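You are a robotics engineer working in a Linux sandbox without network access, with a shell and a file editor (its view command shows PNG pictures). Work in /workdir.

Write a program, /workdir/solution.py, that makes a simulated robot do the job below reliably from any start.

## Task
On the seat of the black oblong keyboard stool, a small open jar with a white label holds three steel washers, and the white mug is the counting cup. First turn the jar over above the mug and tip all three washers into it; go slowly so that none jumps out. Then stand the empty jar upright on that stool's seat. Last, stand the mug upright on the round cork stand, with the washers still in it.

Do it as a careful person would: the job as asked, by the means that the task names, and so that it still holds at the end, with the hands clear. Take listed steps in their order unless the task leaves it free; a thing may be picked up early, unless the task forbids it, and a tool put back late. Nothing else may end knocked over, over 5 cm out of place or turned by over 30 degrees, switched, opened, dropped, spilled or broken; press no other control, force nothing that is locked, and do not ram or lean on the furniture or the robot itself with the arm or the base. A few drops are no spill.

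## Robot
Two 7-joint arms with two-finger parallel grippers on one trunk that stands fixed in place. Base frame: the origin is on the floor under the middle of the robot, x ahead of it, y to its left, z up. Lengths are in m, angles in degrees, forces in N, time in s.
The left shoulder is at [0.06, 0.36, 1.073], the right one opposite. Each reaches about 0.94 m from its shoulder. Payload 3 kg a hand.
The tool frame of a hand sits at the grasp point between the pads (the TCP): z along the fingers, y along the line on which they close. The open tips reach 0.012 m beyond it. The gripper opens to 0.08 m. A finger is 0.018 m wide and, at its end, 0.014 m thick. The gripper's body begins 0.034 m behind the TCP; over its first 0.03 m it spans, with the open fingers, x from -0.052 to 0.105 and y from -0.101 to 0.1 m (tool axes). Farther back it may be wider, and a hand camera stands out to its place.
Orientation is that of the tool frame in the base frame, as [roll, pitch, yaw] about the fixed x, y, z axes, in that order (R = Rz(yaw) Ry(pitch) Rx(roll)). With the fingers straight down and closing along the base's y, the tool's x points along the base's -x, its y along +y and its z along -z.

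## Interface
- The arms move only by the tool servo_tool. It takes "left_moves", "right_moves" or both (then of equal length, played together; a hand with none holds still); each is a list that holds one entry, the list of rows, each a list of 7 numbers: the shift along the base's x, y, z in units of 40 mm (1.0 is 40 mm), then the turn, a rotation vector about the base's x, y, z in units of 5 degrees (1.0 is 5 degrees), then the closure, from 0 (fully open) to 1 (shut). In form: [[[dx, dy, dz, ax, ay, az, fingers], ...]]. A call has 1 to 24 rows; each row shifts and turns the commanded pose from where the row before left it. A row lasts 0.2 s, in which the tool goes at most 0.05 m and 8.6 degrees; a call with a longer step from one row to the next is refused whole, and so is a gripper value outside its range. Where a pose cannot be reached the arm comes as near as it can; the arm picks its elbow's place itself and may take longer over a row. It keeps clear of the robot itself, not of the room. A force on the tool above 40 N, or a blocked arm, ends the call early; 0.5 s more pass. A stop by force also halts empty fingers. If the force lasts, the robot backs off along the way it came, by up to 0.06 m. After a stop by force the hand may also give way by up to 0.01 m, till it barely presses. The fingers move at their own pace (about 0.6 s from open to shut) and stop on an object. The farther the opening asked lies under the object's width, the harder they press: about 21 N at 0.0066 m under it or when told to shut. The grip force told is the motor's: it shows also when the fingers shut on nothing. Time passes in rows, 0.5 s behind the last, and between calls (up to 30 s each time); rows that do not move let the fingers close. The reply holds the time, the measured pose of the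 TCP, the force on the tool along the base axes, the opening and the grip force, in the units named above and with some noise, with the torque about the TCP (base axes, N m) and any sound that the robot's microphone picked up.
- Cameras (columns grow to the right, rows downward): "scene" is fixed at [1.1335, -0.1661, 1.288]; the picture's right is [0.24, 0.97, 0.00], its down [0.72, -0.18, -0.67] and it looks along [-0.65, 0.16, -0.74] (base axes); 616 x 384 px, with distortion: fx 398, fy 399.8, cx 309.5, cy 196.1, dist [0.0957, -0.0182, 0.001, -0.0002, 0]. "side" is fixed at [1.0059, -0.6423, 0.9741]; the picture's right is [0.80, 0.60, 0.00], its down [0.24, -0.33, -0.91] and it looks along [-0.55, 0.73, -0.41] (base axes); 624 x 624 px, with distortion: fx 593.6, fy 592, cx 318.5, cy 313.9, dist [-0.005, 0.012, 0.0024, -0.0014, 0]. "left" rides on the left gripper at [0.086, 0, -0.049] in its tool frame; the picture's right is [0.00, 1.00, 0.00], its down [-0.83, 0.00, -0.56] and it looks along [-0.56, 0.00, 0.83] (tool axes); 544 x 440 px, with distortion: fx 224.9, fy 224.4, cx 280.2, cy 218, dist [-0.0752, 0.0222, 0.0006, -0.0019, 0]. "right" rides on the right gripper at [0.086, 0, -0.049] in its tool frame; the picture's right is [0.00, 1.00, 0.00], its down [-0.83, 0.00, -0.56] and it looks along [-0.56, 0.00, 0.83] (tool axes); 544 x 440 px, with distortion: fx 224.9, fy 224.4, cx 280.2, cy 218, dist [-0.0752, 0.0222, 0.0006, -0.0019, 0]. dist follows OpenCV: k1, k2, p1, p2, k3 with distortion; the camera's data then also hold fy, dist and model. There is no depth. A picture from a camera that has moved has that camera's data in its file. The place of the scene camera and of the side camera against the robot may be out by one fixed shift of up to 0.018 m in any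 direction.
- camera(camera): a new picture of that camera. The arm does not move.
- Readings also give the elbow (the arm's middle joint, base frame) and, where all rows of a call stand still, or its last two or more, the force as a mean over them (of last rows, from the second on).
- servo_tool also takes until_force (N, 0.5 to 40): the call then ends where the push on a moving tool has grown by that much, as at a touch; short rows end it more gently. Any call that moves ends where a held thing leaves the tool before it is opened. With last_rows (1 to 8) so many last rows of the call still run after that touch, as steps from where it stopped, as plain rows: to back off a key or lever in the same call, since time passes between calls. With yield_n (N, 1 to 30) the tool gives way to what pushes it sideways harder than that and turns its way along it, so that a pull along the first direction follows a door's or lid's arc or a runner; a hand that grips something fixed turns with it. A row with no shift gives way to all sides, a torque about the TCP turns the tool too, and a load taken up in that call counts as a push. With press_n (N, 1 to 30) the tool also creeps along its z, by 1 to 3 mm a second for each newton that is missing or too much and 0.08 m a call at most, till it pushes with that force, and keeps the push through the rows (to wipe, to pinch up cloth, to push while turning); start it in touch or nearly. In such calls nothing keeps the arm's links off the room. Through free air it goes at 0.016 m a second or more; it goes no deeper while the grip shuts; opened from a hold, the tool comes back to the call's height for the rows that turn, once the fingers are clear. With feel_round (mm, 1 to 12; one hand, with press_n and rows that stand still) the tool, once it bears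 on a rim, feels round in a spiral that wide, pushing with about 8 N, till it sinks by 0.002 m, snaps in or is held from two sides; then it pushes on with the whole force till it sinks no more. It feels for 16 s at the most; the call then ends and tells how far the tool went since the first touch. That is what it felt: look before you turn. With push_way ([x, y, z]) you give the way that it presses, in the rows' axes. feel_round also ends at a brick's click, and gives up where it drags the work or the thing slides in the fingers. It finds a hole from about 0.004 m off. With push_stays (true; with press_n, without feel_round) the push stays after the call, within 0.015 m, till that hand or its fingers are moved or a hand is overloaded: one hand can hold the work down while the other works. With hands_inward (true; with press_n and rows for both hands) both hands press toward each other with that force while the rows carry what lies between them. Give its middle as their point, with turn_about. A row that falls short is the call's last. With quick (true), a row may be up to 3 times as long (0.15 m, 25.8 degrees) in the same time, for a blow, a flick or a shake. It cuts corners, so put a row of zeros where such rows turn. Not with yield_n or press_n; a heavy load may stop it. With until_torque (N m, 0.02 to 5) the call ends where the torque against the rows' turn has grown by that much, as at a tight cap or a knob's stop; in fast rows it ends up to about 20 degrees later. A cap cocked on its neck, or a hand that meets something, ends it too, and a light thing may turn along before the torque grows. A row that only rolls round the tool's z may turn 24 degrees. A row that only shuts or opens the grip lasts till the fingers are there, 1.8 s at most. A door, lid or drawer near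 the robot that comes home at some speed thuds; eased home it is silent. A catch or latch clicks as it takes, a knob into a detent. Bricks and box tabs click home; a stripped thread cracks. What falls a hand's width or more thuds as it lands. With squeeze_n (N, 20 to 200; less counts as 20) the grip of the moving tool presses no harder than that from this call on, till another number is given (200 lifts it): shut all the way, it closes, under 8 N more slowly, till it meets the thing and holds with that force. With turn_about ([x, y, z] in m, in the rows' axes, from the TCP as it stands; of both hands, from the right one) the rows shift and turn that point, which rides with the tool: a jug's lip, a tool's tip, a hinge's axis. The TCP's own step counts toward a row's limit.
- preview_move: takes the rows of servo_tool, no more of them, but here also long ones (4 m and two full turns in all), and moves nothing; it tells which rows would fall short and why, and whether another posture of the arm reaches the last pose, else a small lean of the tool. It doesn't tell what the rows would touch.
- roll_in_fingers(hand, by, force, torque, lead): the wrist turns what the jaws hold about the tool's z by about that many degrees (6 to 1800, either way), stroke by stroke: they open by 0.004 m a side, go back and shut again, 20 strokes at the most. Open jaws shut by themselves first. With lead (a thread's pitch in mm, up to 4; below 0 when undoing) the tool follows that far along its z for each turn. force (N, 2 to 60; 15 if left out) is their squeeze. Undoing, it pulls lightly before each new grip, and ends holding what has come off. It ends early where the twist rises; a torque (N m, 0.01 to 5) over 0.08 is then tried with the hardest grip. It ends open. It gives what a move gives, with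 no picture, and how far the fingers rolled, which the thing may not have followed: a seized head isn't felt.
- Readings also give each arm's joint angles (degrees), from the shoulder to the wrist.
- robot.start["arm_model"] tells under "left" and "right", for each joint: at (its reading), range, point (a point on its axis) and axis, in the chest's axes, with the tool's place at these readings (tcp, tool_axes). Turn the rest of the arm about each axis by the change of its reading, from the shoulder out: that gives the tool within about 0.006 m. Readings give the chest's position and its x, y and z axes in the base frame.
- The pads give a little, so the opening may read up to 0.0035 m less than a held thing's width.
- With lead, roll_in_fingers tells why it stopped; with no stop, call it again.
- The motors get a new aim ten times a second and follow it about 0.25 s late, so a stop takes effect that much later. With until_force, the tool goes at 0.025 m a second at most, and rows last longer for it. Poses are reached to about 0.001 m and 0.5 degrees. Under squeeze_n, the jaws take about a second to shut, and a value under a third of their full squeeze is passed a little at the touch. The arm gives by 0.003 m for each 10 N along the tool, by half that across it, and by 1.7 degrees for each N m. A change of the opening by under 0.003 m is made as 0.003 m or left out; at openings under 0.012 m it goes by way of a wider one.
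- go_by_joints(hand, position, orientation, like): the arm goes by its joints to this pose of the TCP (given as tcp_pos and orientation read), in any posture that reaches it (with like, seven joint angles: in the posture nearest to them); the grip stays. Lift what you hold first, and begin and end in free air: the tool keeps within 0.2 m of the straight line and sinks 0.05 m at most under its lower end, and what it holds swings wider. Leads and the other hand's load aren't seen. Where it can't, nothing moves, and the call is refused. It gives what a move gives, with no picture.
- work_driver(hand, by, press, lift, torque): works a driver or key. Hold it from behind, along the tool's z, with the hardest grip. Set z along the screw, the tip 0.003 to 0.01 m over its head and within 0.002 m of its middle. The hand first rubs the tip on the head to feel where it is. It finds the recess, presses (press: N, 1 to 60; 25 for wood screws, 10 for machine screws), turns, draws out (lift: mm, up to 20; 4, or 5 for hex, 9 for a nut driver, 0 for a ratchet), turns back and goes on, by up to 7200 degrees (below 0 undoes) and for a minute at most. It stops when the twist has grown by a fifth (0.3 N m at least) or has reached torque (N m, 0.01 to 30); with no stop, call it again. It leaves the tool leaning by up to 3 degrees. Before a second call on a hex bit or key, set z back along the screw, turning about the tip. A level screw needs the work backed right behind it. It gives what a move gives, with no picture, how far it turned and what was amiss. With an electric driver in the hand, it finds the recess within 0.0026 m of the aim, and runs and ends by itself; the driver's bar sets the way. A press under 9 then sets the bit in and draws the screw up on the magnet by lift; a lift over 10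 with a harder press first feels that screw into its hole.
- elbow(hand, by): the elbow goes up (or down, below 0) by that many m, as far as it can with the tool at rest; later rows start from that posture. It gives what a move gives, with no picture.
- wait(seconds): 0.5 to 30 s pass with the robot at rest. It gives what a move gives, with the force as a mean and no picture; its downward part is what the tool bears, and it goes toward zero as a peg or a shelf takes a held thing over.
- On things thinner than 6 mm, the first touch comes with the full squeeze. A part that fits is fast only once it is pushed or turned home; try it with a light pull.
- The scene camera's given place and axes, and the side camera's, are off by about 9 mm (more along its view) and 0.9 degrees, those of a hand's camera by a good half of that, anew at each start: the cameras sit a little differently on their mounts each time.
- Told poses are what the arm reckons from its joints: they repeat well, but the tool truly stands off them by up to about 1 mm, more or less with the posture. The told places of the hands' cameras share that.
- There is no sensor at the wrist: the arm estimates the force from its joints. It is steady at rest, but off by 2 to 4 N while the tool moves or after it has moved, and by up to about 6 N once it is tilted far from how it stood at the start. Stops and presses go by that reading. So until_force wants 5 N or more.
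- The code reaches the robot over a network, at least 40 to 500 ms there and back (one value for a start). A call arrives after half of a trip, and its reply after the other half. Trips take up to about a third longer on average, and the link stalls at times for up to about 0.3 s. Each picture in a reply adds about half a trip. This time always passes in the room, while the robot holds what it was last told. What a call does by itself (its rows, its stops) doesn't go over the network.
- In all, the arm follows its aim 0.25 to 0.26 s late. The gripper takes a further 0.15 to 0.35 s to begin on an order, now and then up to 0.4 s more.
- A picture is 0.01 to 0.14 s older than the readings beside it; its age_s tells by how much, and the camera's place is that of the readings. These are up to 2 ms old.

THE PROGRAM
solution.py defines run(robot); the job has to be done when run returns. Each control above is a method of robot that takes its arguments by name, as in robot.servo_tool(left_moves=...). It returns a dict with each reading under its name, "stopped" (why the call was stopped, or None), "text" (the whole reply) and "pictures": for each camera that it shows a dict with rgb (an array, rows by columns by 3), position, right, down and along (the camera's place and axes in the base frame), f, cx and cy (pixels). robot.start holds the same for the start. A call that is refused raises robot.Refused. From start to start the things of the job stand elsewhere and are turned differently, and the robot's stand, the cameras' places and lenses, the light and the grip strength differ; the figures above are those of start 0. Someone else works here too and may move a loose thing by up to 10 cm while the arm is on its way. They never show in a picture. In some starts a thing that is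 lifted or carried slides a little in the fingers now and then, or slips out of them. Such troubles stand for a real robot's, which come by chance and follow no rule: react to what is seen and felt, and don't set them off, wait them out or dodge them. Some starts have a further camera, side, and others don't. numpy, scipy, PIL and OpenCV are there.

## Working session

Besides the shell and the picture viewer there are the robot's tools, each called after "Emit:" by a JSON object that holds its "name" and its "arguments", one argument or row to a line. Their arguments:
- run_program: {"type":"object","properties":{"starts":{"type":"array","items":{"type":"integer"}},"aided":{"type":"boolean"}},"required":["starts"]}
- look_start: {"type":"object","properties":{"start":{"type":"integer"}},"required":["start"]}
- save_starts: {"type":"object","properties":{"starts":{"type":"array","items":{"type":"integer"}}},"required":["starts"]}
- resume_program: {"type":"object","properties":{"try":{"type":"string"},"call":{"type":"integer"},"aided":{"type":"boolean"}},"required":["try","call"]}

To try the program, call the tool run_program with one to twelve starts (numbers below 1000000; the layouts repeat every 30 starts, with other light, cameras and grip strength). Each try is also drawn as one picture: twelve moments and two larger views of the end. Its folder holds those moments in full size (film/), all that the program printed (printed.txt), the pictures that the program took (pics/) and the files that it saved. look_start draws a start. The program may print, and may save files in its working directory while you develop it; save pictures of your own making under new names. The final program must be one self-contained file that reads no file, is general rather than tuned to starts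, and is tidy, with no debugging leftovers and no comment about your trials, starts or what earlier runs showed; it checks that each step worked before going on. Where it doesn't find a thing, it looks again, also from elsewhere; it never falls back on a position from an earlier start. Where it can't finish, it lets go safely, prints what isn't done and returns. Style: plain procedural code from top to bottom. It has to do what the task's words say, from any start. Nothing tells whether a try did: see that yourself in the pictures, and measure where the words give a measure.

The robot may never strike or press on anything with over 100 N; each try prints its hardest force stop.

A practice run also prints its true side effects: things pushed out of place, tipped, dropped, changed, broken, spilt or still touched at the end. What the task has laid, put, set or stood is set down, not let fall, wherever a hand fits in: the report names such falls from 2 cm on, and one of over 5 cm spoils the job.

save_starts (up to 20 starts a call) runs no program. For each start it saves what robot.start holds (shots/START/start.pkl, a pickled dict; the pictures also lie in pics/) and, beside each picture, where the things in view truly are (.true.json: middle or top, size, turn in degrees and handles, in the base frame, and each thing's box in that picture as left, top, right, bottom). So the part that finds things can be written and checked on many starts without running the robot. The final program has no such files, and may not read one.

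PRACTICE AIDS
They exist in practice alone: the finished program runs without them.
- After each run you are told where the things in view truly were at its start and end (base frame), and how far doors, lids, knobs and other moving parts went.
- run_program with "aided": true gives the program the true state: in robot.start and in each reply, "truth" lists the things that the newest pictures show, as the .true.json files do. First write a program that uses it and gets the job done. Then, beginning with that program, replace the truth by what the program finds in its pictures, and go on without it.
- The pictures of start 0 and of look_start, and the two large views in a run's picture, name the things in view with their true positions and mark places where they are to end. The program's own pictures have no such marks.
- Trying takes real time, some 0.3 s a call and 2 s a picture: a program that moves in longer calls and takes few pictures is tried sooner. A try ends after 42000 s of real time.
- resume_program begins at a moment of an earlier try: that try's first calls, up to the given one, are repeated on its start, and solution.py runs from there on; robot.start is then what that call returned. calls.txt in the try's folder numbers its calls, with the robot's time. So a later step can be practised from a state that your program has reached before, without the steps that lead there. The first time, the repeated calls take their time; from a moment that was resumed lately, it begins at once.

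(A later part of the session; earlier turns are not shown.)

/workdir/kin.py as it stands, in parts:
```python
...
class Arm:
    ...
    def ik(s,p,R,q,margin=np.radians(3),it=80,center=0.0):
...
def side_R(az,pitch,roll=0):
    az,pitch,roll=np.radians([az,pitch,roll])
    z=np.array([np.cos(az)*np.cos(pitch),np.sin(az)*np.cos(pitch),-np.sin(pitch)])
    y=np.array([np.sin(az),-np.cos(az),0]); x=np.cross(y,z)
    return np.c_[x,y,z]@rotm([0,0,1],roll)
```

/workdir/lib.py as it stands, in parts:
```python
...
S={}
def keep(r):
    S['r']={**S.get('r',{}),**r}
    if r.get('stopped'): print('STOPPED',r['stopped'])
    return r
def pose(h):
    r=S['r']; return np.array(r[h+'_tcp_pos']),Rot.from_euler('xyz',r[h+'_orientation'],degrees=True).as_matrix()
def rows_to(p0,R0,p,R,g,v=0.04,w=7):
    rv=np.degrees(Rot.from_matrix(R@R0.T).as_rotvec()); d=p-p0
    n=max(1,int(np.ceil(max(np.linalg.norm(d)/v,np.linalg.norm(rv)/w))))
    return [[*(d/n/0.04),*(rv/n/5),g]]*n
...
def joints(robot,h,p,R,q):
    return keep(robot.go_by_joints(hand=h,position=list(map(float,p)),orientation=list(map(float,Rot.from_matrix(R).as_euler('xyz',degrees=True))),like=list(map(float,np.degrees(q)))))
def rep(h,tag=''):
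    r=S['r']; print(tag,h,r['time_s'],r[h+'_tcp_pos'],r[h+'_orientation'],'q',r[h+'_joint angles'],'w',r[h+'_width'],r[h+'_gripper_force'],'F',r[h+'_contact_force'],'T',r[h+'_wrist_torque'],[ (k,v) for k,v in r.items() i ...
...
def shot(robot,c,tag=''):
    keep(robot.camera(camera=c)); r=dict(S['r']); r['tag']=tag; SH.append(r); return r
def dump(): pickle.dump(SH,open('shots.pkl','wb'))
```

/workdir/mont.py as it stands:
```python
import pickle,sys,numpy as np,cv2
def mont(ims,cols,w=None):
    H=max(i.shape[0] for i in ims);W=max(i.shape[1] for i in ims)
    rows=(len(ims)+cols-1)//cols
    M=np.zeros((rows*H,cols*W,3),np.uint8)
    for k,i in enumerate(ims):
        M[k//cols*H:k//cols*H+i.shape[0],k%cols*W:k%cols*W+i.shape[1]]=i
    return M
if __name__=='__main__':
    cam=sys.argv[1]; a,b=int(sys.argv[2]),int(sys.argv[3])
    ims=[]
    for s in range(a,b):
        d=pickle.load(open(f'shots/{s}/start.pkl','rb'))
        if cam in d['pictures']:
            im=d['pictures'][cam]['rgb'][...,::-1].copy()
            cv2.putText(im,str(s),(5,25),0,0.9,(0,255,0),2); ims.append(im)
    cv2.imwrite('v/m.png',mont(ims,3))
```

View /workdir/v/m.png

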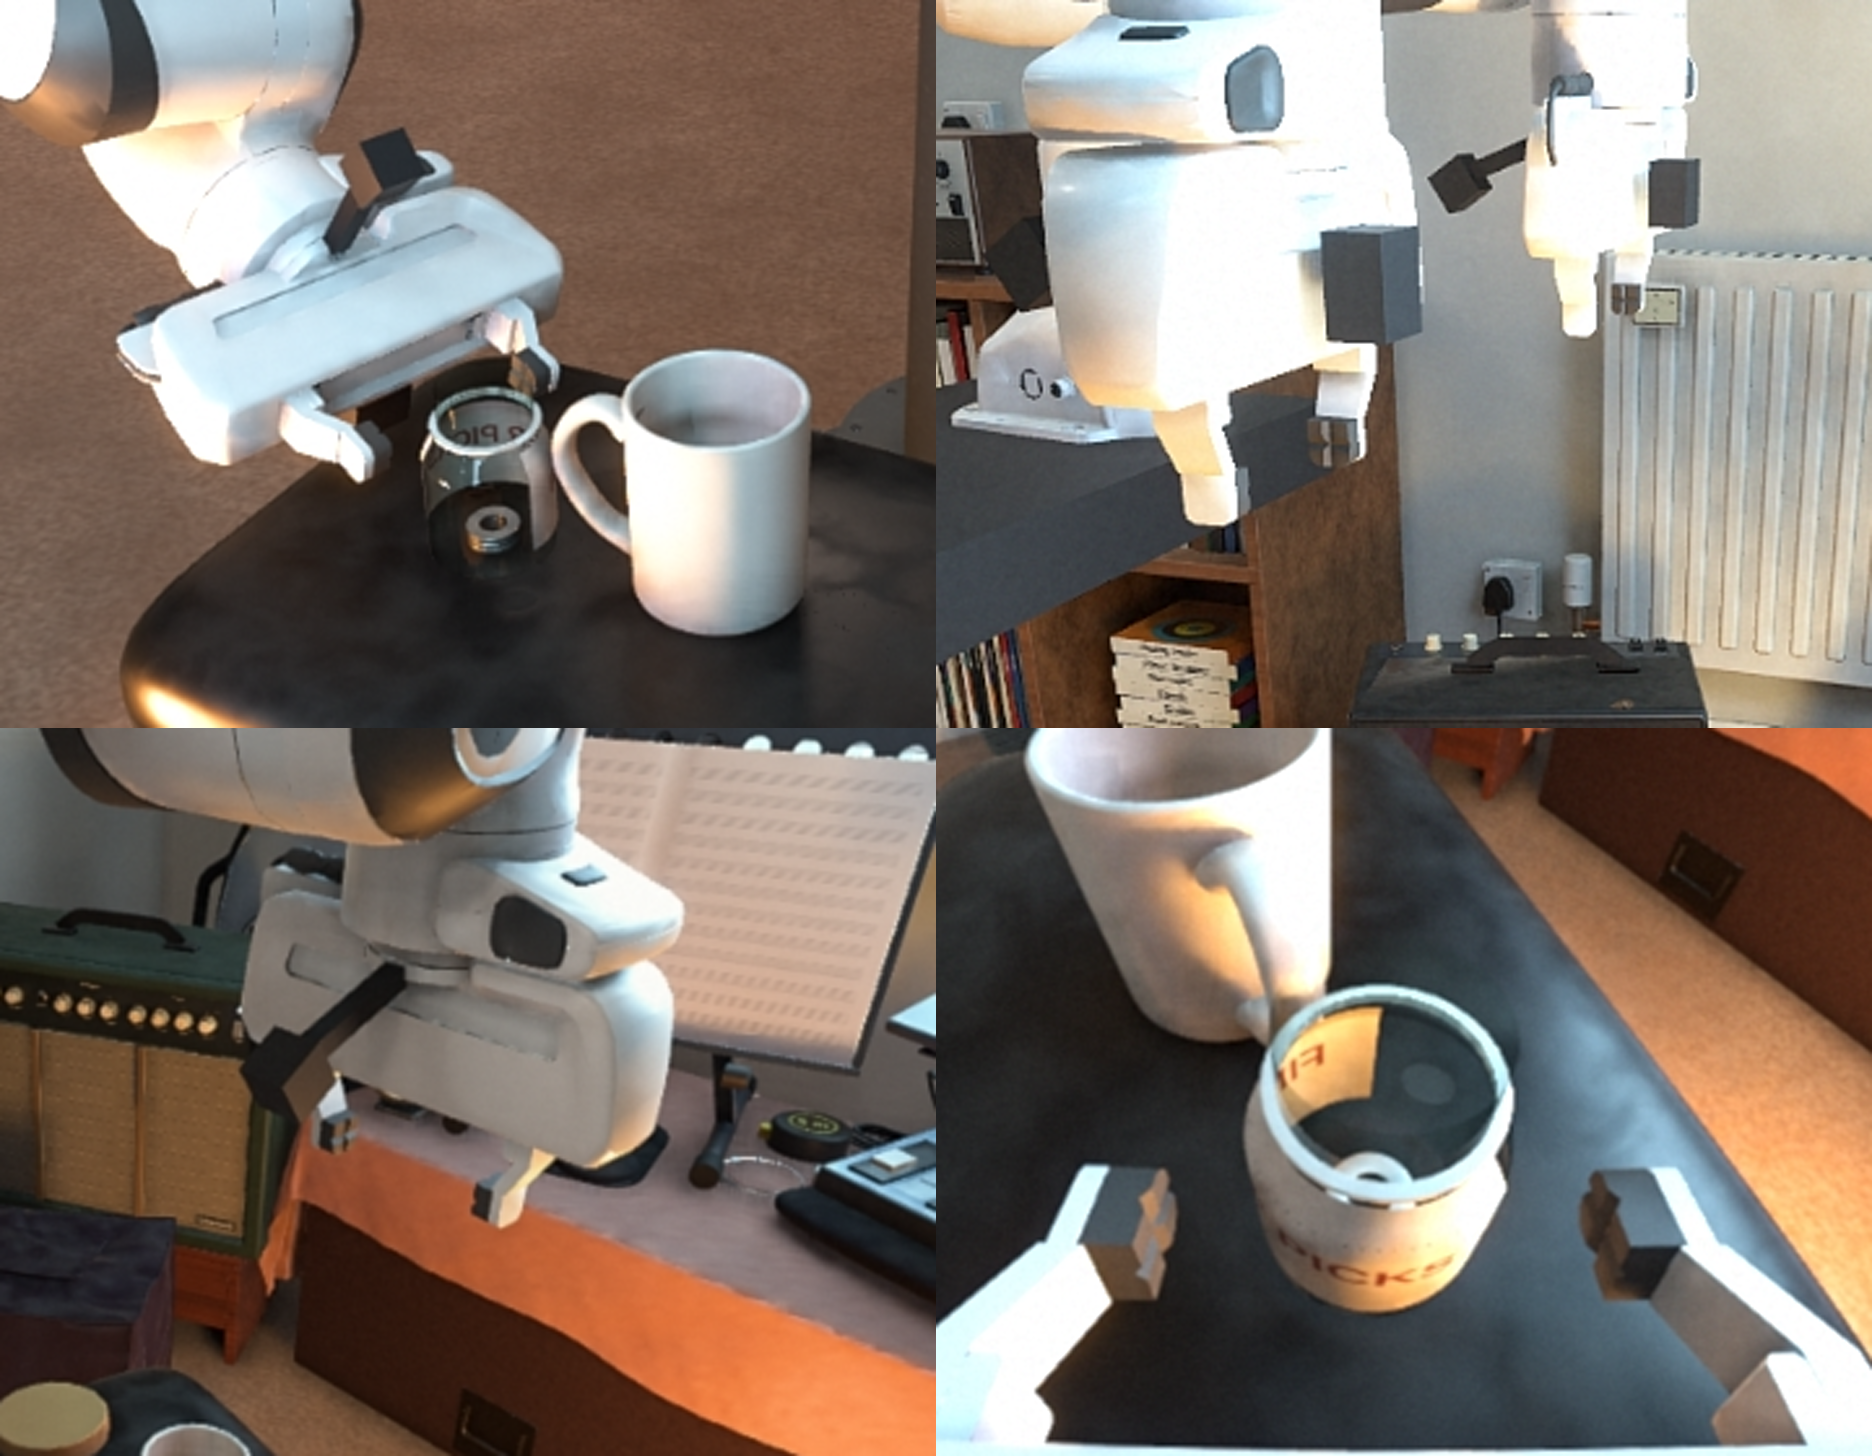

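```bash
cd /workdir; cat > geo.py <<'E'
def box_pts(x,y,z,step=0.006):
    ax=[np.linspace(a,b,max(2,int(np.ceil((b-a)/step))+1)) for a,b in (x,y,z)]
    G=np.stack(np.meshgrid(*ax,indexing='ij'),-1)
    m=np.ones(G.shape[:3],bool); m[1:-1,1:-1,1:-1]=False
    return G[m]
def hand_pts(w):
    P=[box_pts((-.023,.023),(-.101,.101),(-.064,-.034)),box_pts((-.032,.032),(-.104,.104),(-.125,-.064),.012),
       box_pts((-.052,-.02),(-.02,.02),(-.08,-.038)),box_pts((.068,.105),(-.016,.016),(-.075,-.034)),
       box_pts((.03,.07),(-.008,.008),(-.1,-.06),.01),box_pts((-.046,.046),(-.046,.046),(-.2,-.1),.02)]
    for s in(1,-1):
        P+= [box_pts((-.009,.009),(w/2,w/2+.015),(-.01,.012),.005)*[1,s,1],box_pts((-.0105,.0105),(w/2+.004,w/2+.027),(-.034,-.012),.005)*[1,s,1]]
    return np.vstack(P)
def jar_pts():
    a=np.linspace(0,2*np.pi,24,endpoint=False)
    return np.vstack([np.c_[r*np.cos(a),r*np.sin(a),np.full(24,h)] for h,r in [(0,.029),(.02,.029),(.04,.029),(.056,.029),(.064,.027),(.072,.0255),(.079,.023),(.086,.023)]])
def mug_gap(P):  # origin at rim centre
    r=np.hypot(P[...,0],P[...,1]); dr=np.maximum(np.abs(r-.037)-.002,0); dz=np.maximum(P[...,2],0)
    return np.hypot(dr,dz)
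E
python3 - <<'E'
from kin import *
exec(open('geo.py').read())
np.set_printoptions(precision=1,suppress=True,linewidth=200)
H=hand_pts(0.058)
for th,hg in((18,0.046),(22,0.046)):
  t=np.radians(th); a_t=np.array([np.cos(t),0,-np.sin(t)]); ex=np.array([np.sin(t),0,np.cos(t)])
  foot=np.array([0,0,0.003])-hg*a_t
  J=foot+jar_pts()@np.array([ex,np.cross(a_t,ex),a_t])
  ALL=np.vstack([H,J]); ALL=ALL[ALL[:,2]>-0.13]
  print('theta',th)
  for roll,pp in [(60,20),(90,20),(100,20),(110,20),(120,20),(130,20),(140,20),(120,10),(135,10),(150,10),(165,10),(150,0),(165,0),(180,10),(180,0),(180,-8)]:
    R=side_R(0,pp,roll); a=R@a_t; tilt=np.degrees(np.arccos(a[2]))
    g=np.array([0,0,-1.])+a*a[2]; g/=np.linalg.norm(g)
    lip=R@(foot+0.086*a_t)+g*0.0205
    W=ALL@R.T-lip
    ah=a[:2]/np.linalg.norm(a[:2])
    out=[]
    for back in (0,0.005,0.01,0.015):
        off=np.r_[-ah*0.008,0]+[-back,0,0]
        for h in np.arange(0.0,0.12,0.002):
            if all(mug_gap(W+off+[0,0,hh]).min()>0.006 for hh in (h,h+.004,h+.008)) and (np.hypot(*(W+off)[:,:2].T)[(W[:,2]+h<0)&(np.arange(len(W))<len(W)-len(J))]>0.039).all():break
        out.append(h*1000)
    print(roll,pp,'tilt %.0f'%tilt,'exit dir',ah,'h for back 0,5,10,15:',np.array(out),'lowest',(W[:,2].min()*1000).round())
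E
```

```text
theta 18
60 20 tilt 56 exit dir [-0.2 -1. ] h for back 0,5,10,15: [56. 56. 56. 56.] lowest -85.0
90 20 tilt 84 exit dir [-0.3 -1. ] h for back 0,5,10,15: [38. 36. 36. 36.] lowest -66.0
100 20 tilt 93 exit dir [-0.3 -0.9] h for back 0,5,10,15: [28. 28. 28. 28.] lowest -62.0
110 20 tilt 102 exit dir [-0.4 -0.9] h for back 0,5,10,15: [12. 14. 16. 16.] lowest -56.0
120 20 tilt 110 exit dir [-0.5 -0.9] h for back 0,5,10,15: [10.  6.  8.  8.] lowest -47.0
130 20 tilt 118 exit dir [-0.6 -0.8] h for back 0,5,10,15: [14. 10.  2.  2.] lowest -37.0
140 20 tilt 125 exit dir [-0.7 -0.7] h for back 0,5,10,15: [18. 12.  0.  0.] lowest -33.0
120 10 tilt 114 exit dir [-0.4 -0.9] h for back 0,5,10,15: [18. 14. 10.  8.] lowest -58.0
135 10 tilt 127 exit dir [-0.5 -0.8] h for back 0,5,10,15: [28. 24. 14.  0.] lowest -42.0
150 10 tilt 139 exit dir [-0.7 -0.7] h for back 0,5,10,15: [42. 30.  0.  0.] lowest -47.0
165 10 tilt 148 exit dir [-0.9 -0.5] h for back 0,5,10,15: [52. 26.  0.  0.] lowest -53.0
150 0 tilt 145 exit dir [-0.5 -0.8] h for back 0,5,10,15: [62. 58. 46.  2.] lowest -54.0
165 0 tilt 157 exit dir [-0.8 -0.6] h for back 0,5,10,15: [68. 68. 66.  2.] lowest -61.0
180 10 tilt 152 exit dir [-1. -0.] h for back 0,5,10,15: [46. 18.  0.  0.] lowest -52.0
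180 0 tilt 162 exit dir [-1. -0.] h for back 0,5,10,15: [68. 68.  0.  0.] lowest -61.0
180 -8 tilt 170 exit dir [-1. -0.] h for back 0,5,10,15: [74. 74. 74. 72.] lowest -72.0
theta 22
60 20 tilt 56 exit dir [-0.2 -1. ] h for back 0,5,10,15: [58. 58. 56. 56.] lowest -86.0
90 20 tilt 83 exit dir [-0.4 -0.9] h for back 0,5,10,15: [40. 38. 36. 36.] lowest -67.0
100 20 tilt 91 exit dir [-0.4 -0.9] h for back 0,5,10,15: [28. 30. 30. 30.] lowest -63.0
110 20 tilt 100 exit dir [-0.5 -0.9] h for back 0,5,10,15: [14. 16. 18. 18.] lowest -57.0
120 20 tilt 108 exit dir [-0.5 -0.8] h for back 0,5,10,15: [12. 10.  8.  8.] lowest -49.0
130 20 tilt 116 exit dir [-0.6 -0.8] h for back 0,5,10,15: [18. 14.  8.  2.] lowest -38.0
140 20 tilt 123 exit dir [-0.7 -0.7] h for back 0,5,10,15: [24. 16.  0.  0.] lowest -34.0
120 10 tilt 113 exit dir [-0.5 -0.9] h for back 0,5,10,15: [20. 16. 14.  8.] lowest -58.0
135 10 tilt 125 exit dir [-0.6 -0.8] h for back 0,5,10,15: [32. 26. 20.  0.] lowest -43.0
150 10 tilt 137 exit dir [-0.7 -0.7] h for back 0,5,10,15: [48. 38. 24.  0.] lowest -48.0
165 10 tilt 145 exit dir [-0.9 -0.4] h for back 0,5,10,15: [60. 42.  0.  0.] lowest -53.0
150 0 tilt 143 exit dir [-0.6 -0.8] h for back 0,5,10,15: [62. 60. 54. 36.] lowest -55.0
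165 0 tilt 154 exit dir [-0.8 -0.5] h for back 0,5,10,15: [68. 68. 68.  2.] lowest -61.0
180 10 tilt 148 exit dir [-1. -0.] h for back 0,5,10,15: [58. 36.  0.  0.] lowest -52.0
180 0 tilt 158 exit dir [-1. -0.] h for back 0,5,10,15: [68. 68. 66.  0.] lowest -60.0
180 -8 tilt 166 exit dir [-1. -0.] h for back 0,5,10,15: [74. 74. 74. 72.] lowest -71.0
```

```bash
cd /workdir; python3 - <<'E'
s=open('lib.py').read()
s+='''
CMD={}
def path(robot,h,poses,g,v=0.04,w=7,**kw):
    p0,R0=CMD.get(h) or pose(h); rows=[]
    for p,R in poses:
        rows+=rows_to(p0,R0,np.array(p),R,g,v,w); p0,R0=np.array(p),R
    CMD[h]=(p0,R0)
    for i in range(0,len(rows),24):
        r=keep(robot.servo_tool(**{h+'_moves':[[list(map(float,x)) for x in rows[i:i+24]]]},**kw))
        known=('time_s','left_','right_','chest','left j','right j')
        for l in r['text'].split('\\n'):
            if not l.startswith(known): print('   TEXT',l)
        if r['stopped']: CMD[h]=pose(h); break
    return r
def move(robot,h,p,R,g,v=0.04,w=7,**kw): return path(robot,h,[(p,R)],g,v,w,**kw)
def jmove(robot,A,h,p,R,seed):
    q,e=A[h].ik(p,R,seed,center=0.1); r=joints(robot,h,p,R,q); CMD[h]=(np.array(p),R); return r
def grip(robot,h,g,**kw): return path(robot,h,[CMD[h]],g,**kw)
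def truth(names=None):
    for t in S['r']['truth']:
        if t['name'] in (names or ('small jar','washer','mug')): print('      ',t['name'],t['centre'],t['tilt'],t['yaw'])
'''
open('lib.py','w').write(s)
E
cat > mk.sh <<'E'
#!/bin/bash
cat kin.py lib.py geo.py $1 > solution.py
E
cat > e2.py <<'E'
def run(robot):
    keep(robot.start); A={h:Arm(robot.start,h) for h in('left','right')}
    T={t['name']:t for t in robot.start['truth']}
    jar=np.array(T['small jar']['centre']); rim=np.array(T['mug']['centre'])+[0,0.019,0.0475]
    CAM=np.array([0.086,0,-0.049]); h='right'
    seedR=np.radians([6,70,7,76,121,30,9]); seedL=np.radians([20,50,0,90,0,0,-165])
    R=side_R(-40,55); jmove(robot,A,'left',rim+[0.0,0.17,0.17]-R@CAM,R,seedL)
    az=60; th=16; R=side_R(az,th); g=jar+[0,0,0.003]; f=np.r_[R[:2,2]/np.linalg.norm(R[:2,2]),0]; g=g-f*0.004
    jmove(robot,A,h,g-f*0.07+[0,0,0.1],R,seedR); rep(h)
    move(robot,h,g-f*0.06+[0,0,0.02],R,0,v=0.025); shot(robot,h)
    move(robot,h,g,R,0,v=0.012); rep(h); shot(robot,'side'); shot(robot,h); truth()
    grip(robot,h,1); rep(h); shot(robot,h); truth()
    move(robot,h,g-f*0.015+[0,0,0.03],R,1,v=0.01); rep(h); shot(robot,h); truth()
    move(robot,h,g-f*0.015+[0,0,0.12],R,1,v=0.02); rep(h)
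    t=np.radians(th+2.5); a_t=np.array([np.cos(t),0,-np.sin(t)]); foot=np.array([0,0,0.004])-0.046*a_t
    first=True
    for roll,pp,hh,back in [(0,16,.11,0),(30,16,.085,0),(60,16,.065,0),(90,16,.045,0),(100,16,.036,0),(110,15,.024,.003),(115,14,.02,.005),(120,13,.016,.007),(125,12,.016,.008),(130,11,.016,.01),(135,10,.016,.012),(140,10,.014,.012),(145,10,.012,.012),(150,10,.01,.012),(160,10,.008,.012),(170,8,.008,.012),(180,5,.008,.012)]:
        R=side_R(az,pp,-roll); a=R@a_t; tilt=np.degrees(np.arccos(a[2]))
        gd=np.array([0,0,-1.])+a*a[2]; gd/=np.linalg.norm(gd)
        lip=R@(foot+0.086*a_t)+gd*0.0205*min(1,roll/60)
        ah=np.r_[a[:2]/np.linalg.norm(a[:2]),0]*min(1,roll/60)
        p=rim+[0,0,hh]-ah*0.008-f*back-lip
        r=move(robot,h,p,R,1,v=0.02,w=5 if roll<=90 else 2); rep(h,f'roll {roll} tilt {tilt:.0f}')
        if r['stopped']: break
        if roll>=90:
            shot(robot,'side'); truth(('washer','small jar'))
            if roll in(90,120,140,160,180): shot(robot,h); shot(robot,'left')
    dump()
E
./mk.sh e2.py
```

```text
(no output)
```

Emit:
{"name": "run_program", "arguments": {
  "starts": [5],
  "aided": true
}}

```text
start 5: the program ran to its end; ended at 47 s after 53 calls; force stops 0; side effects: pick jar tipped; washer on the floor; washer on the floor; washer on the floor; pick jar was dropped, not set down; picture: runs/006_start5/film.png
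truly, at the start (base frame, m): small jar middle [0.652, -0.16, 0.509], turned -90.0 degrees; mug middle [0.652, -0.071, 0.514], turned -92.0 degrees; washer middle [0.65, -0.16, 0.472], turned -90.0 degrees; washer middle [0.65, -0.16, 0.474], turned -90.0 degrees; washer middle [0.65, -0.16, 0.477], turned -90.0 degrees; stool seat top [0.651, -0.052, 0.468], turned -100.0 degrees; cork record stand middle [0.667, 0.135, 0.474], turned -92.0 degrees
truly, at the end (base frame, m): mug middle [0.656, -0.072, 0.514], turned -59.0 degrees; washer middle [0.549, -0.339, 0.001], turned -4.0 degrees; washer middle [0.642, -0.372, 0.001], turned 110.0 degrees; stool seat top [0.651, -0.052, 0.468], turned -100.0 degrees; cork record stand middle [0.667, 0.135, 0.474], turned -92.0 degrees; keyboard stool middle [0.651, -0.052, 0.234], turned -100.0 degrees
 85.6, 125.1, 59.5, -114.0] w 0.0 26.1 F [7.1, 0.1, 1.4] T [0.14, 0.6, 0.2] [('heard', 'thud')]
       small jar [0.672, -0.876, 0.029] 90 28.0
       washer [0.694, -0.358, 0.012] 104 -13.0
roll 130 tilt 123 right 35.0 [0.6762, -0.0628, 0.6174] [104.4, 39.2, 159.2] q [8.7, 74.9, 8.0, 86.7, 126.0, 61.3, -119.7] w 0.0 26.1 F [8.5, -1.3, 2.9] T [-0.05, 0.55, 0.38] [('heard', 'thud')]
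       small jar [0.672, -0.876, 0.029] 90 28.0
       washer [0.694, -0.358, 0.012] 104 -13.0
roll 135 tilt 127 right 36.3 [0.6718, -0.0637, 0.6187] [103.7, 44.0, 159.7] q [8.7, 74.7, 7.7, 87.8, 126.4, 63.4, -125.2] w 0.0 26.1 F [6.6, 1.0, 2.6] T [0.05, 0.45, -0.03] [('heard', 'thud')]
       small jar [0.672, -0.876, 0.029] 90 28.0
       washer [0.694, -0.358, 0.012] 104 -13.0
roll 140 tilt 131 right 37.6 [0.6691, -0.0628, 0.6186] [105.1, 49.0, 161.7] q [9.3, 74.4, 7.1, 88.4, 127.0, 63.9, -130.4] w 0.0 26.6 F [8.2, -0.1, 1.5] T [0.24, 0.43, 0.41] [('heard', 'thud')]
       small jar [0.672, -0.876, 0.029] 90 28.0
       washer [0.694, -0.358, 0.012] 104 -13.0
roll 145 tilt 135 right 39.2 [0.6656, -0.0624, 0.6174] [107.1, 53.9, 164.2] q [9.9, 74.2, 6.6, 88.9, 127.6, 64.4, -135.6] w 0.0 26.2 F [9.0, -0.1, 2.8] T [0.18, 0.47, 0.19] [('heard', 'thud')]
       small jar [0.672, -0.876, 0.029] 90 28.0
       washer [0.694, -0.358, 0.012] 104 -13.0
roll 150 tilt 139 right 40.5 [0.6629, -0.061, 0.6165] [109.6, 58.6, 167.0] q [10.6, 74.1, 6.1, 89.4, 128.5, 64.8, -140.8] w 0.0 26.1 F [7.2, -1.0, 2.8] T [0.13, 0.52, 0.28] [('heard', 'thud')]
       small jar [0.672, -0.876, 0.029] 90 28.0
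       washer [0.694, -0.358, 0.012] 104 -13.0
roll 160 tilt 145 right 42.2 [0.6577, -0.0595, 0.6158] [117.8, 67.6, 176.1] q [11.9, 73.6, 4.9, 90.4, 129.7, 65.6, -150.6] w 0.0 25.7 F [8.7, -0.7, 3.3] T [0.07, 0.43, 0.46] [('heard', 'thud')]
       small jar [0.672, -0.876, 0.029] 90 28.0
       washer [0.694, -0.358, 0.012] 104 -13.0
roll 170 tilt 152 right 44.4 [0.651, -0.0588, 0.6158] [129.7, 77.1, -171.0] q [12.5, 73.9, 4.0, 91.5, 131.0, 69.1, -161.6] w 0.0 26.1 F [7.6, -0.3, 1.8] T [0.25, 0.28, 0.24] [('heard', 'thud')]
       small jar [0.672, -0.876, 0.029] 90 28.0
       washer [0.694, -0.358, 0.012] 104 -13.0
roll 180 tilt 156 right 46.3 [0.6469, -0.0602, 0.6146] [-178.0, 84.9, -118.2] q [12.8, 75.2, 3.2, 91.6, 132.1, 73.7, -172.4] w 0.0 26.0 F [7.6, 1.1, 1.9] T [0.29, 0.46, 0.31] [('heard', 'thud')]
       small jar [0.672, -0.876, 0.029] 90 28.0
       washer [0.694, -0.358, 0.012] 104 -13.0
```

```bash
cd /workdir; head -40 runs/006_start5/printed.txt | cut -c1-260; python3 - <<'E'
import pickle,cv2
from mont import mont
SH=pickle.load(open('runs/006_start5/shots.pkl','rb'))
ims=[]
for k,r in enumerate(SH[:8]):
    for c,p in r['pictures'].items():
        im=p['rgb'][...,::-1].copy()
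        im=im[184:,:544].copy() if im.shape[0]!=440 else im
        cv2.putText(im,f'{k}{c}',(5,25),0,0.9,(0,255,0),2); ims.append(im)
cv2.imwrite('v/m.png',mont(ims,3))
E
```

```text
 right 8.9 [0.6153, -0.2245, 0.6122] [179.7, -74.0, 60.3] q [-18.0, 69.2, 15.9, 104.1, 105.6, 57.7, 3.0] w 0.0799 0.1 F [7.2, 0.7, 1.8] T [0.29, 0.48, 0.17] []
 right 12.2 [0.6497, -0.163, 0.5123] [179.6, -74.0, 60.5] q [-9.2, 89.8, 17.1, 77.9, 105.8, 53.9, 6.9] w 0.0799 0.1 F [8.0, -0.7, 5.5] T [-0.08, 0.51, 0.15] []
       small jar [0.652, -0.16, 0.509] 3 -90.0
       mug [0.652, -0.071, 0.514] 1 -92.0
       washer [0.65, -0.16, 0.472] 3 -90.0
       washer [0.65, -0.16, 0.474] 3 -90.0
       washer [0.65, -0.16, 0.477] 3 -90.0
 right 14.1 [0.6498, -0.1631, 0.5126] [179.7, -74.0, 60.4] q [-9.3, 89.8, 17.1, 77.9, 105.8, 53.9, 6.8] w 0.0574 34.3 F [8.0, -0.8, 5.6] T [-0.05, 0.51, 0.17] []
       small jar [0.652, -0.16, 0.509] 3 -90.0
       mug [0.652, -0.071, 0.514] 1 -92.0
       washer [0.65, -0.16, 0.472] 3 -90.0
       washer [0.65, -0.16, 0.474] 3 -90.0
       washer [0.65, -0.16, 0.477] 3 -90.0
 right 15.7 [0.6428, -0.1757, 0.5421] [179.7, -73.9, 60.4] q [-12.0, 83.7, 17.4, 86.0, 106.0, 54.3, 5.1] w 0.0574 33.7 F [6.2, -0.8, 2.0] T [0.15, 0.51, 0.06] []
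       small jar [0.645, -0.172, 0.539] 3 -90.0
       mug [0.652, -0.071, 0.514] 1 -92.0
       washer [0.643, -0.173, 0.501] 3 -90.0
       washer [0.643, -0.173, 0.504] 3 -90.0
       washer [0.643, -0.173, 0.506] 3 -90.0
STOPPED stopped in row 5 (right hand): the held thing left the tool; the commanded pose is now the measured one
   TEXT stopped in row 5 (right hand): the held thing left the tool; the commanded pose is now the measured one
 right 17.5 [0.6421, -0.1757, 0.6241] [-180.0, -74.2, 60.0] q [-14.4, 69.9, 19.2, 100.1, 108.7, 53.5, 4.4] w 0.0 4.6 F [7.6, -1.0, 1.6] T [0.48, 0.43, 0.27] []
   TEXT heard: thud
roll 0 tilt 3 right 19.7 [0.6509, -0.0531, 0.6324] [179.9, -74.2, 60.2] q [-5.4, 73.6, 25.5, 92.6, 118.4, 45.6, 0.9] w 0.0 26.4 F [7.6, 0.3, 3.9] T [-0.05, 0.6, 0.19] [('heard', 'thud')]
roll 30 tilt 29 right 21.4 [0.6807, -0.0662, 0.6177] [120.0, -56.4, 124.5] q [-0.9, 75.9, 19.9, 85.4, 116.7, 47.7, -22.0] w 0.0 26.6 F [5.7, -1.3, 3.3] T [0.0, 0.55, 0.41] [('heard', 'thud')]
roll 60 tilt 57 right 23.2 [0.7001, -0.0711, 0.6235] [108.4, -28.7, 140.9] q [2.3, 75.5, 15.9, 82.7, 117.4, 49.1, -47.7] w 0.0 26.3 F [7.4, -0.9, 3.5] T [0.06, 0.72, 0.3] [('heard', 'thud')]
roll 90 tilt 85 right 25.2 [0.6989, -0.065, 0.6244] [106.2, -0.1, 150.0] q [5.6, 74.7, 12.8, 82.8, 120.2, 50.7, -76.6] w 0.0 26.7 F [7.0, -0.2, 2.1] T [-0.01, 0.54, 0.11] [('heard', 'thud')]
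       small jar [0.672, -0.876, 0.029] 90 28.0
       washer [0.549, -0.339, 0.001] 180 -4.0
       washer [0.642, -0.372, 0.001] 0 110.0
       washer [0.694, -0.358, 0.012] 104 -13.0
roll 100 tilt 94 right 27.6 [0.6955, -0.0626, 0.6223] [106.3, 9.4, 153.0] q [7.7, 74.4, 10.5, 83.2, 122.0, 52.4, -86.1] w 0.0 26.1 F [7.0, -0.8, 2.1] T [0.29, 0.42, 0.36] [('heard', 'thud')]
       small jar [0.672, -0.876, 0.029] 90 28.0
       washer [0.694, -0.358, 0.012] 104 -13.0
roll 110 tilt 103 right 29.5 [0.6908, -0.0618, 0.616] [105.9, 19.5, 155.4] q [8.4, 75.3, 9.6, 83.4, 123.5, 54.7, -97.4] w 0.0 26.8 F [7.0, 0.5, 2.1] T [0.32, 0.38, 0.17] [('heard', 'thud')]
       small jar [0.672, -0.876, 0.029] 90 28.0
       washer [0.694, -0.358, 0.012] 104 -13.0
roll 115 tilt 108 right 30.9 [0.6867, -0.0618, 0.6153] [105.5, 24.0, 156.6] q [8.5, 75.3, 9.2, 84.0, 124.1, 56.1, -102.6] w 0.0 26.5 F [8.6, -1.4, 2.4] T [0.17, 0.66, 0.42] [('heard', 'thud')]
       small jar [0.672, -0.876, 0.029] 90 28.0
       washer [0.694, -0.358, 0.012] 104 -13.0
```

View /workdir/v/m.png

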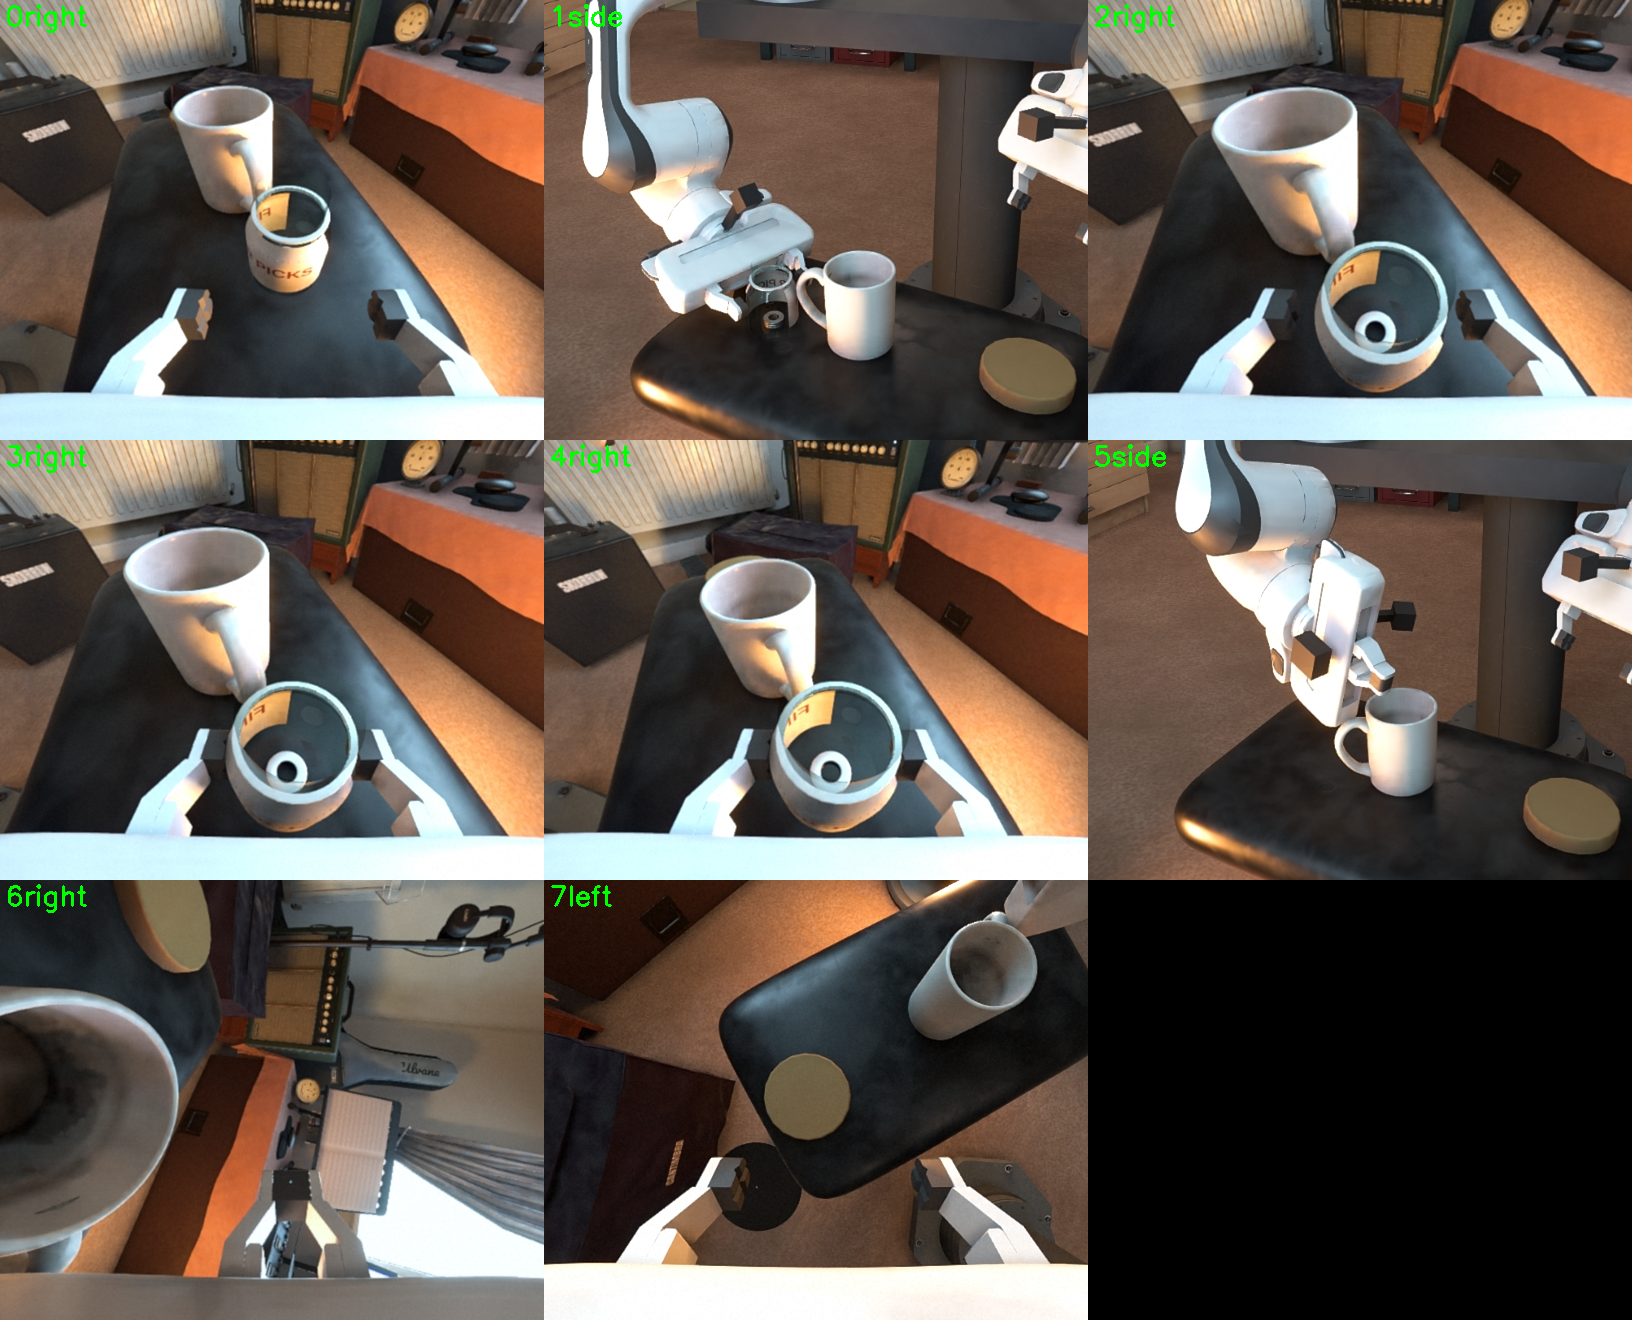

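View /workdir/runs/006_start5/film.png

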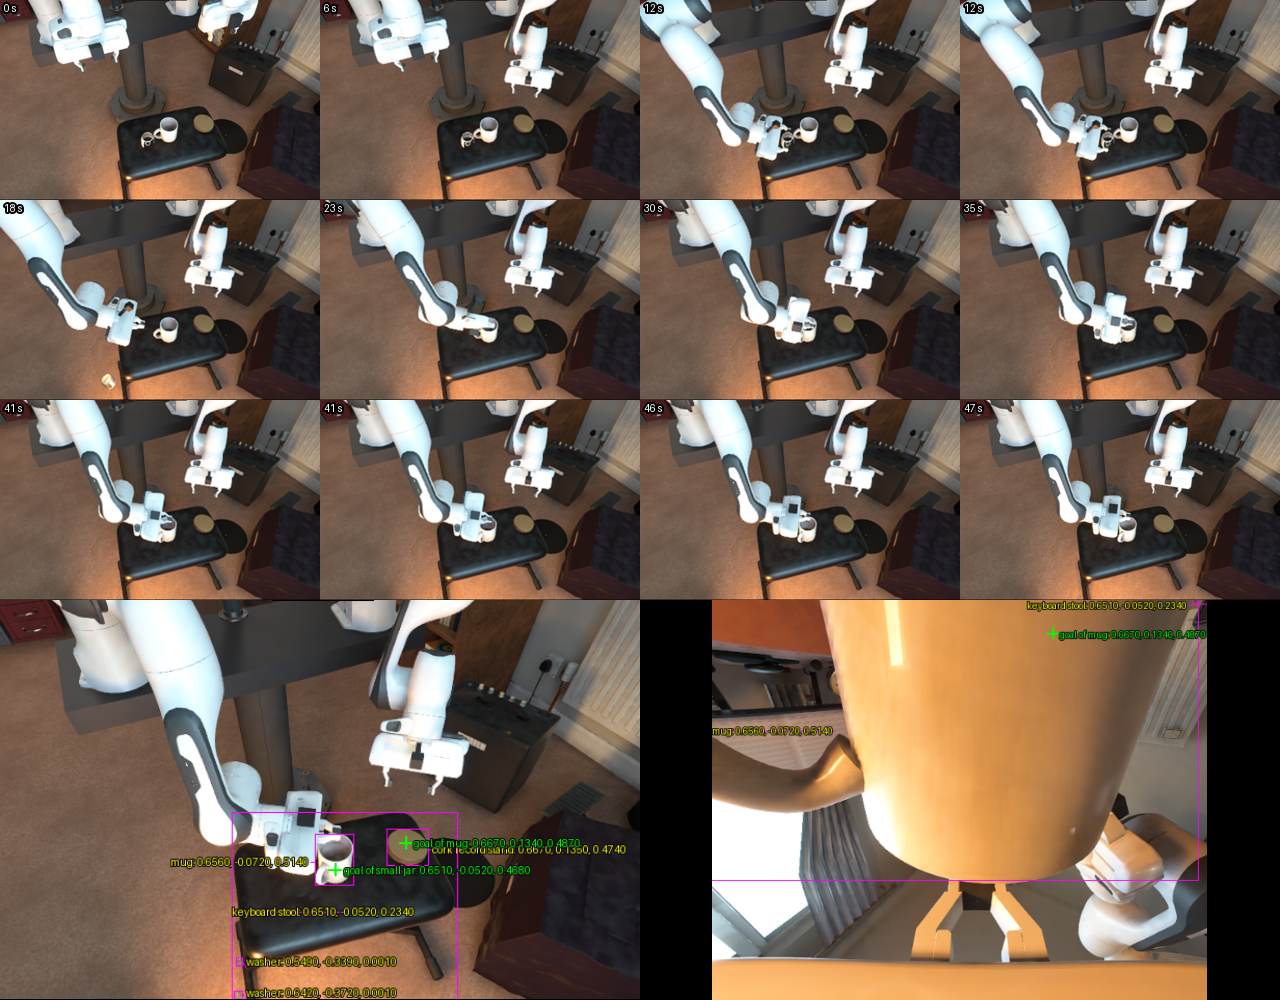

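```bash
cd /workdir; python3 - <<'E'
s=open('e2.py').read()
s=s.replace("R=side_R(az,pp,-roll)","R=side_R(AZ,pp,-roll)").replace("    first=True\n","    if S['r']['stopped'] or S['r']['right_width']<0.03:\n        robot.wait(seconds=2); shot(robot,'left'); truth(); return\n    AZ=18; f=np.array([np.cos(np.radians(AZ)),np.sin(np.radians(AZ)),0])\n")
s=s.replace("az=60; th=16","az=50; th=16").replace("shot(robot,'side'); truth(('washer','small jar'))","shot(robot,h if roll%10 else 'side'); truth()").replace("            if roll in(90,120,140,160,180): shot(robot,h); shot(robot,'left')\n","").replace("shot(robot,'side'); shot(robot,h); truth()","").replace("grip(robot,h,1); rep(h); shot(robot,h); truth()","grip(robot,h,1); rep(h)").replace("R,0,v=0.025); shot(robot,h)","R,0,v=0.025); shot(robot,h); truth()")
s=s.replace("if r['stopped']: break","if r['stopped']:\n            robot.wait(seconds=2); shot(robot,'left'); truth(); break")
open('e2.py','w').write(s)
E
./mk.sh e2.py
```

```text
(no output)
```

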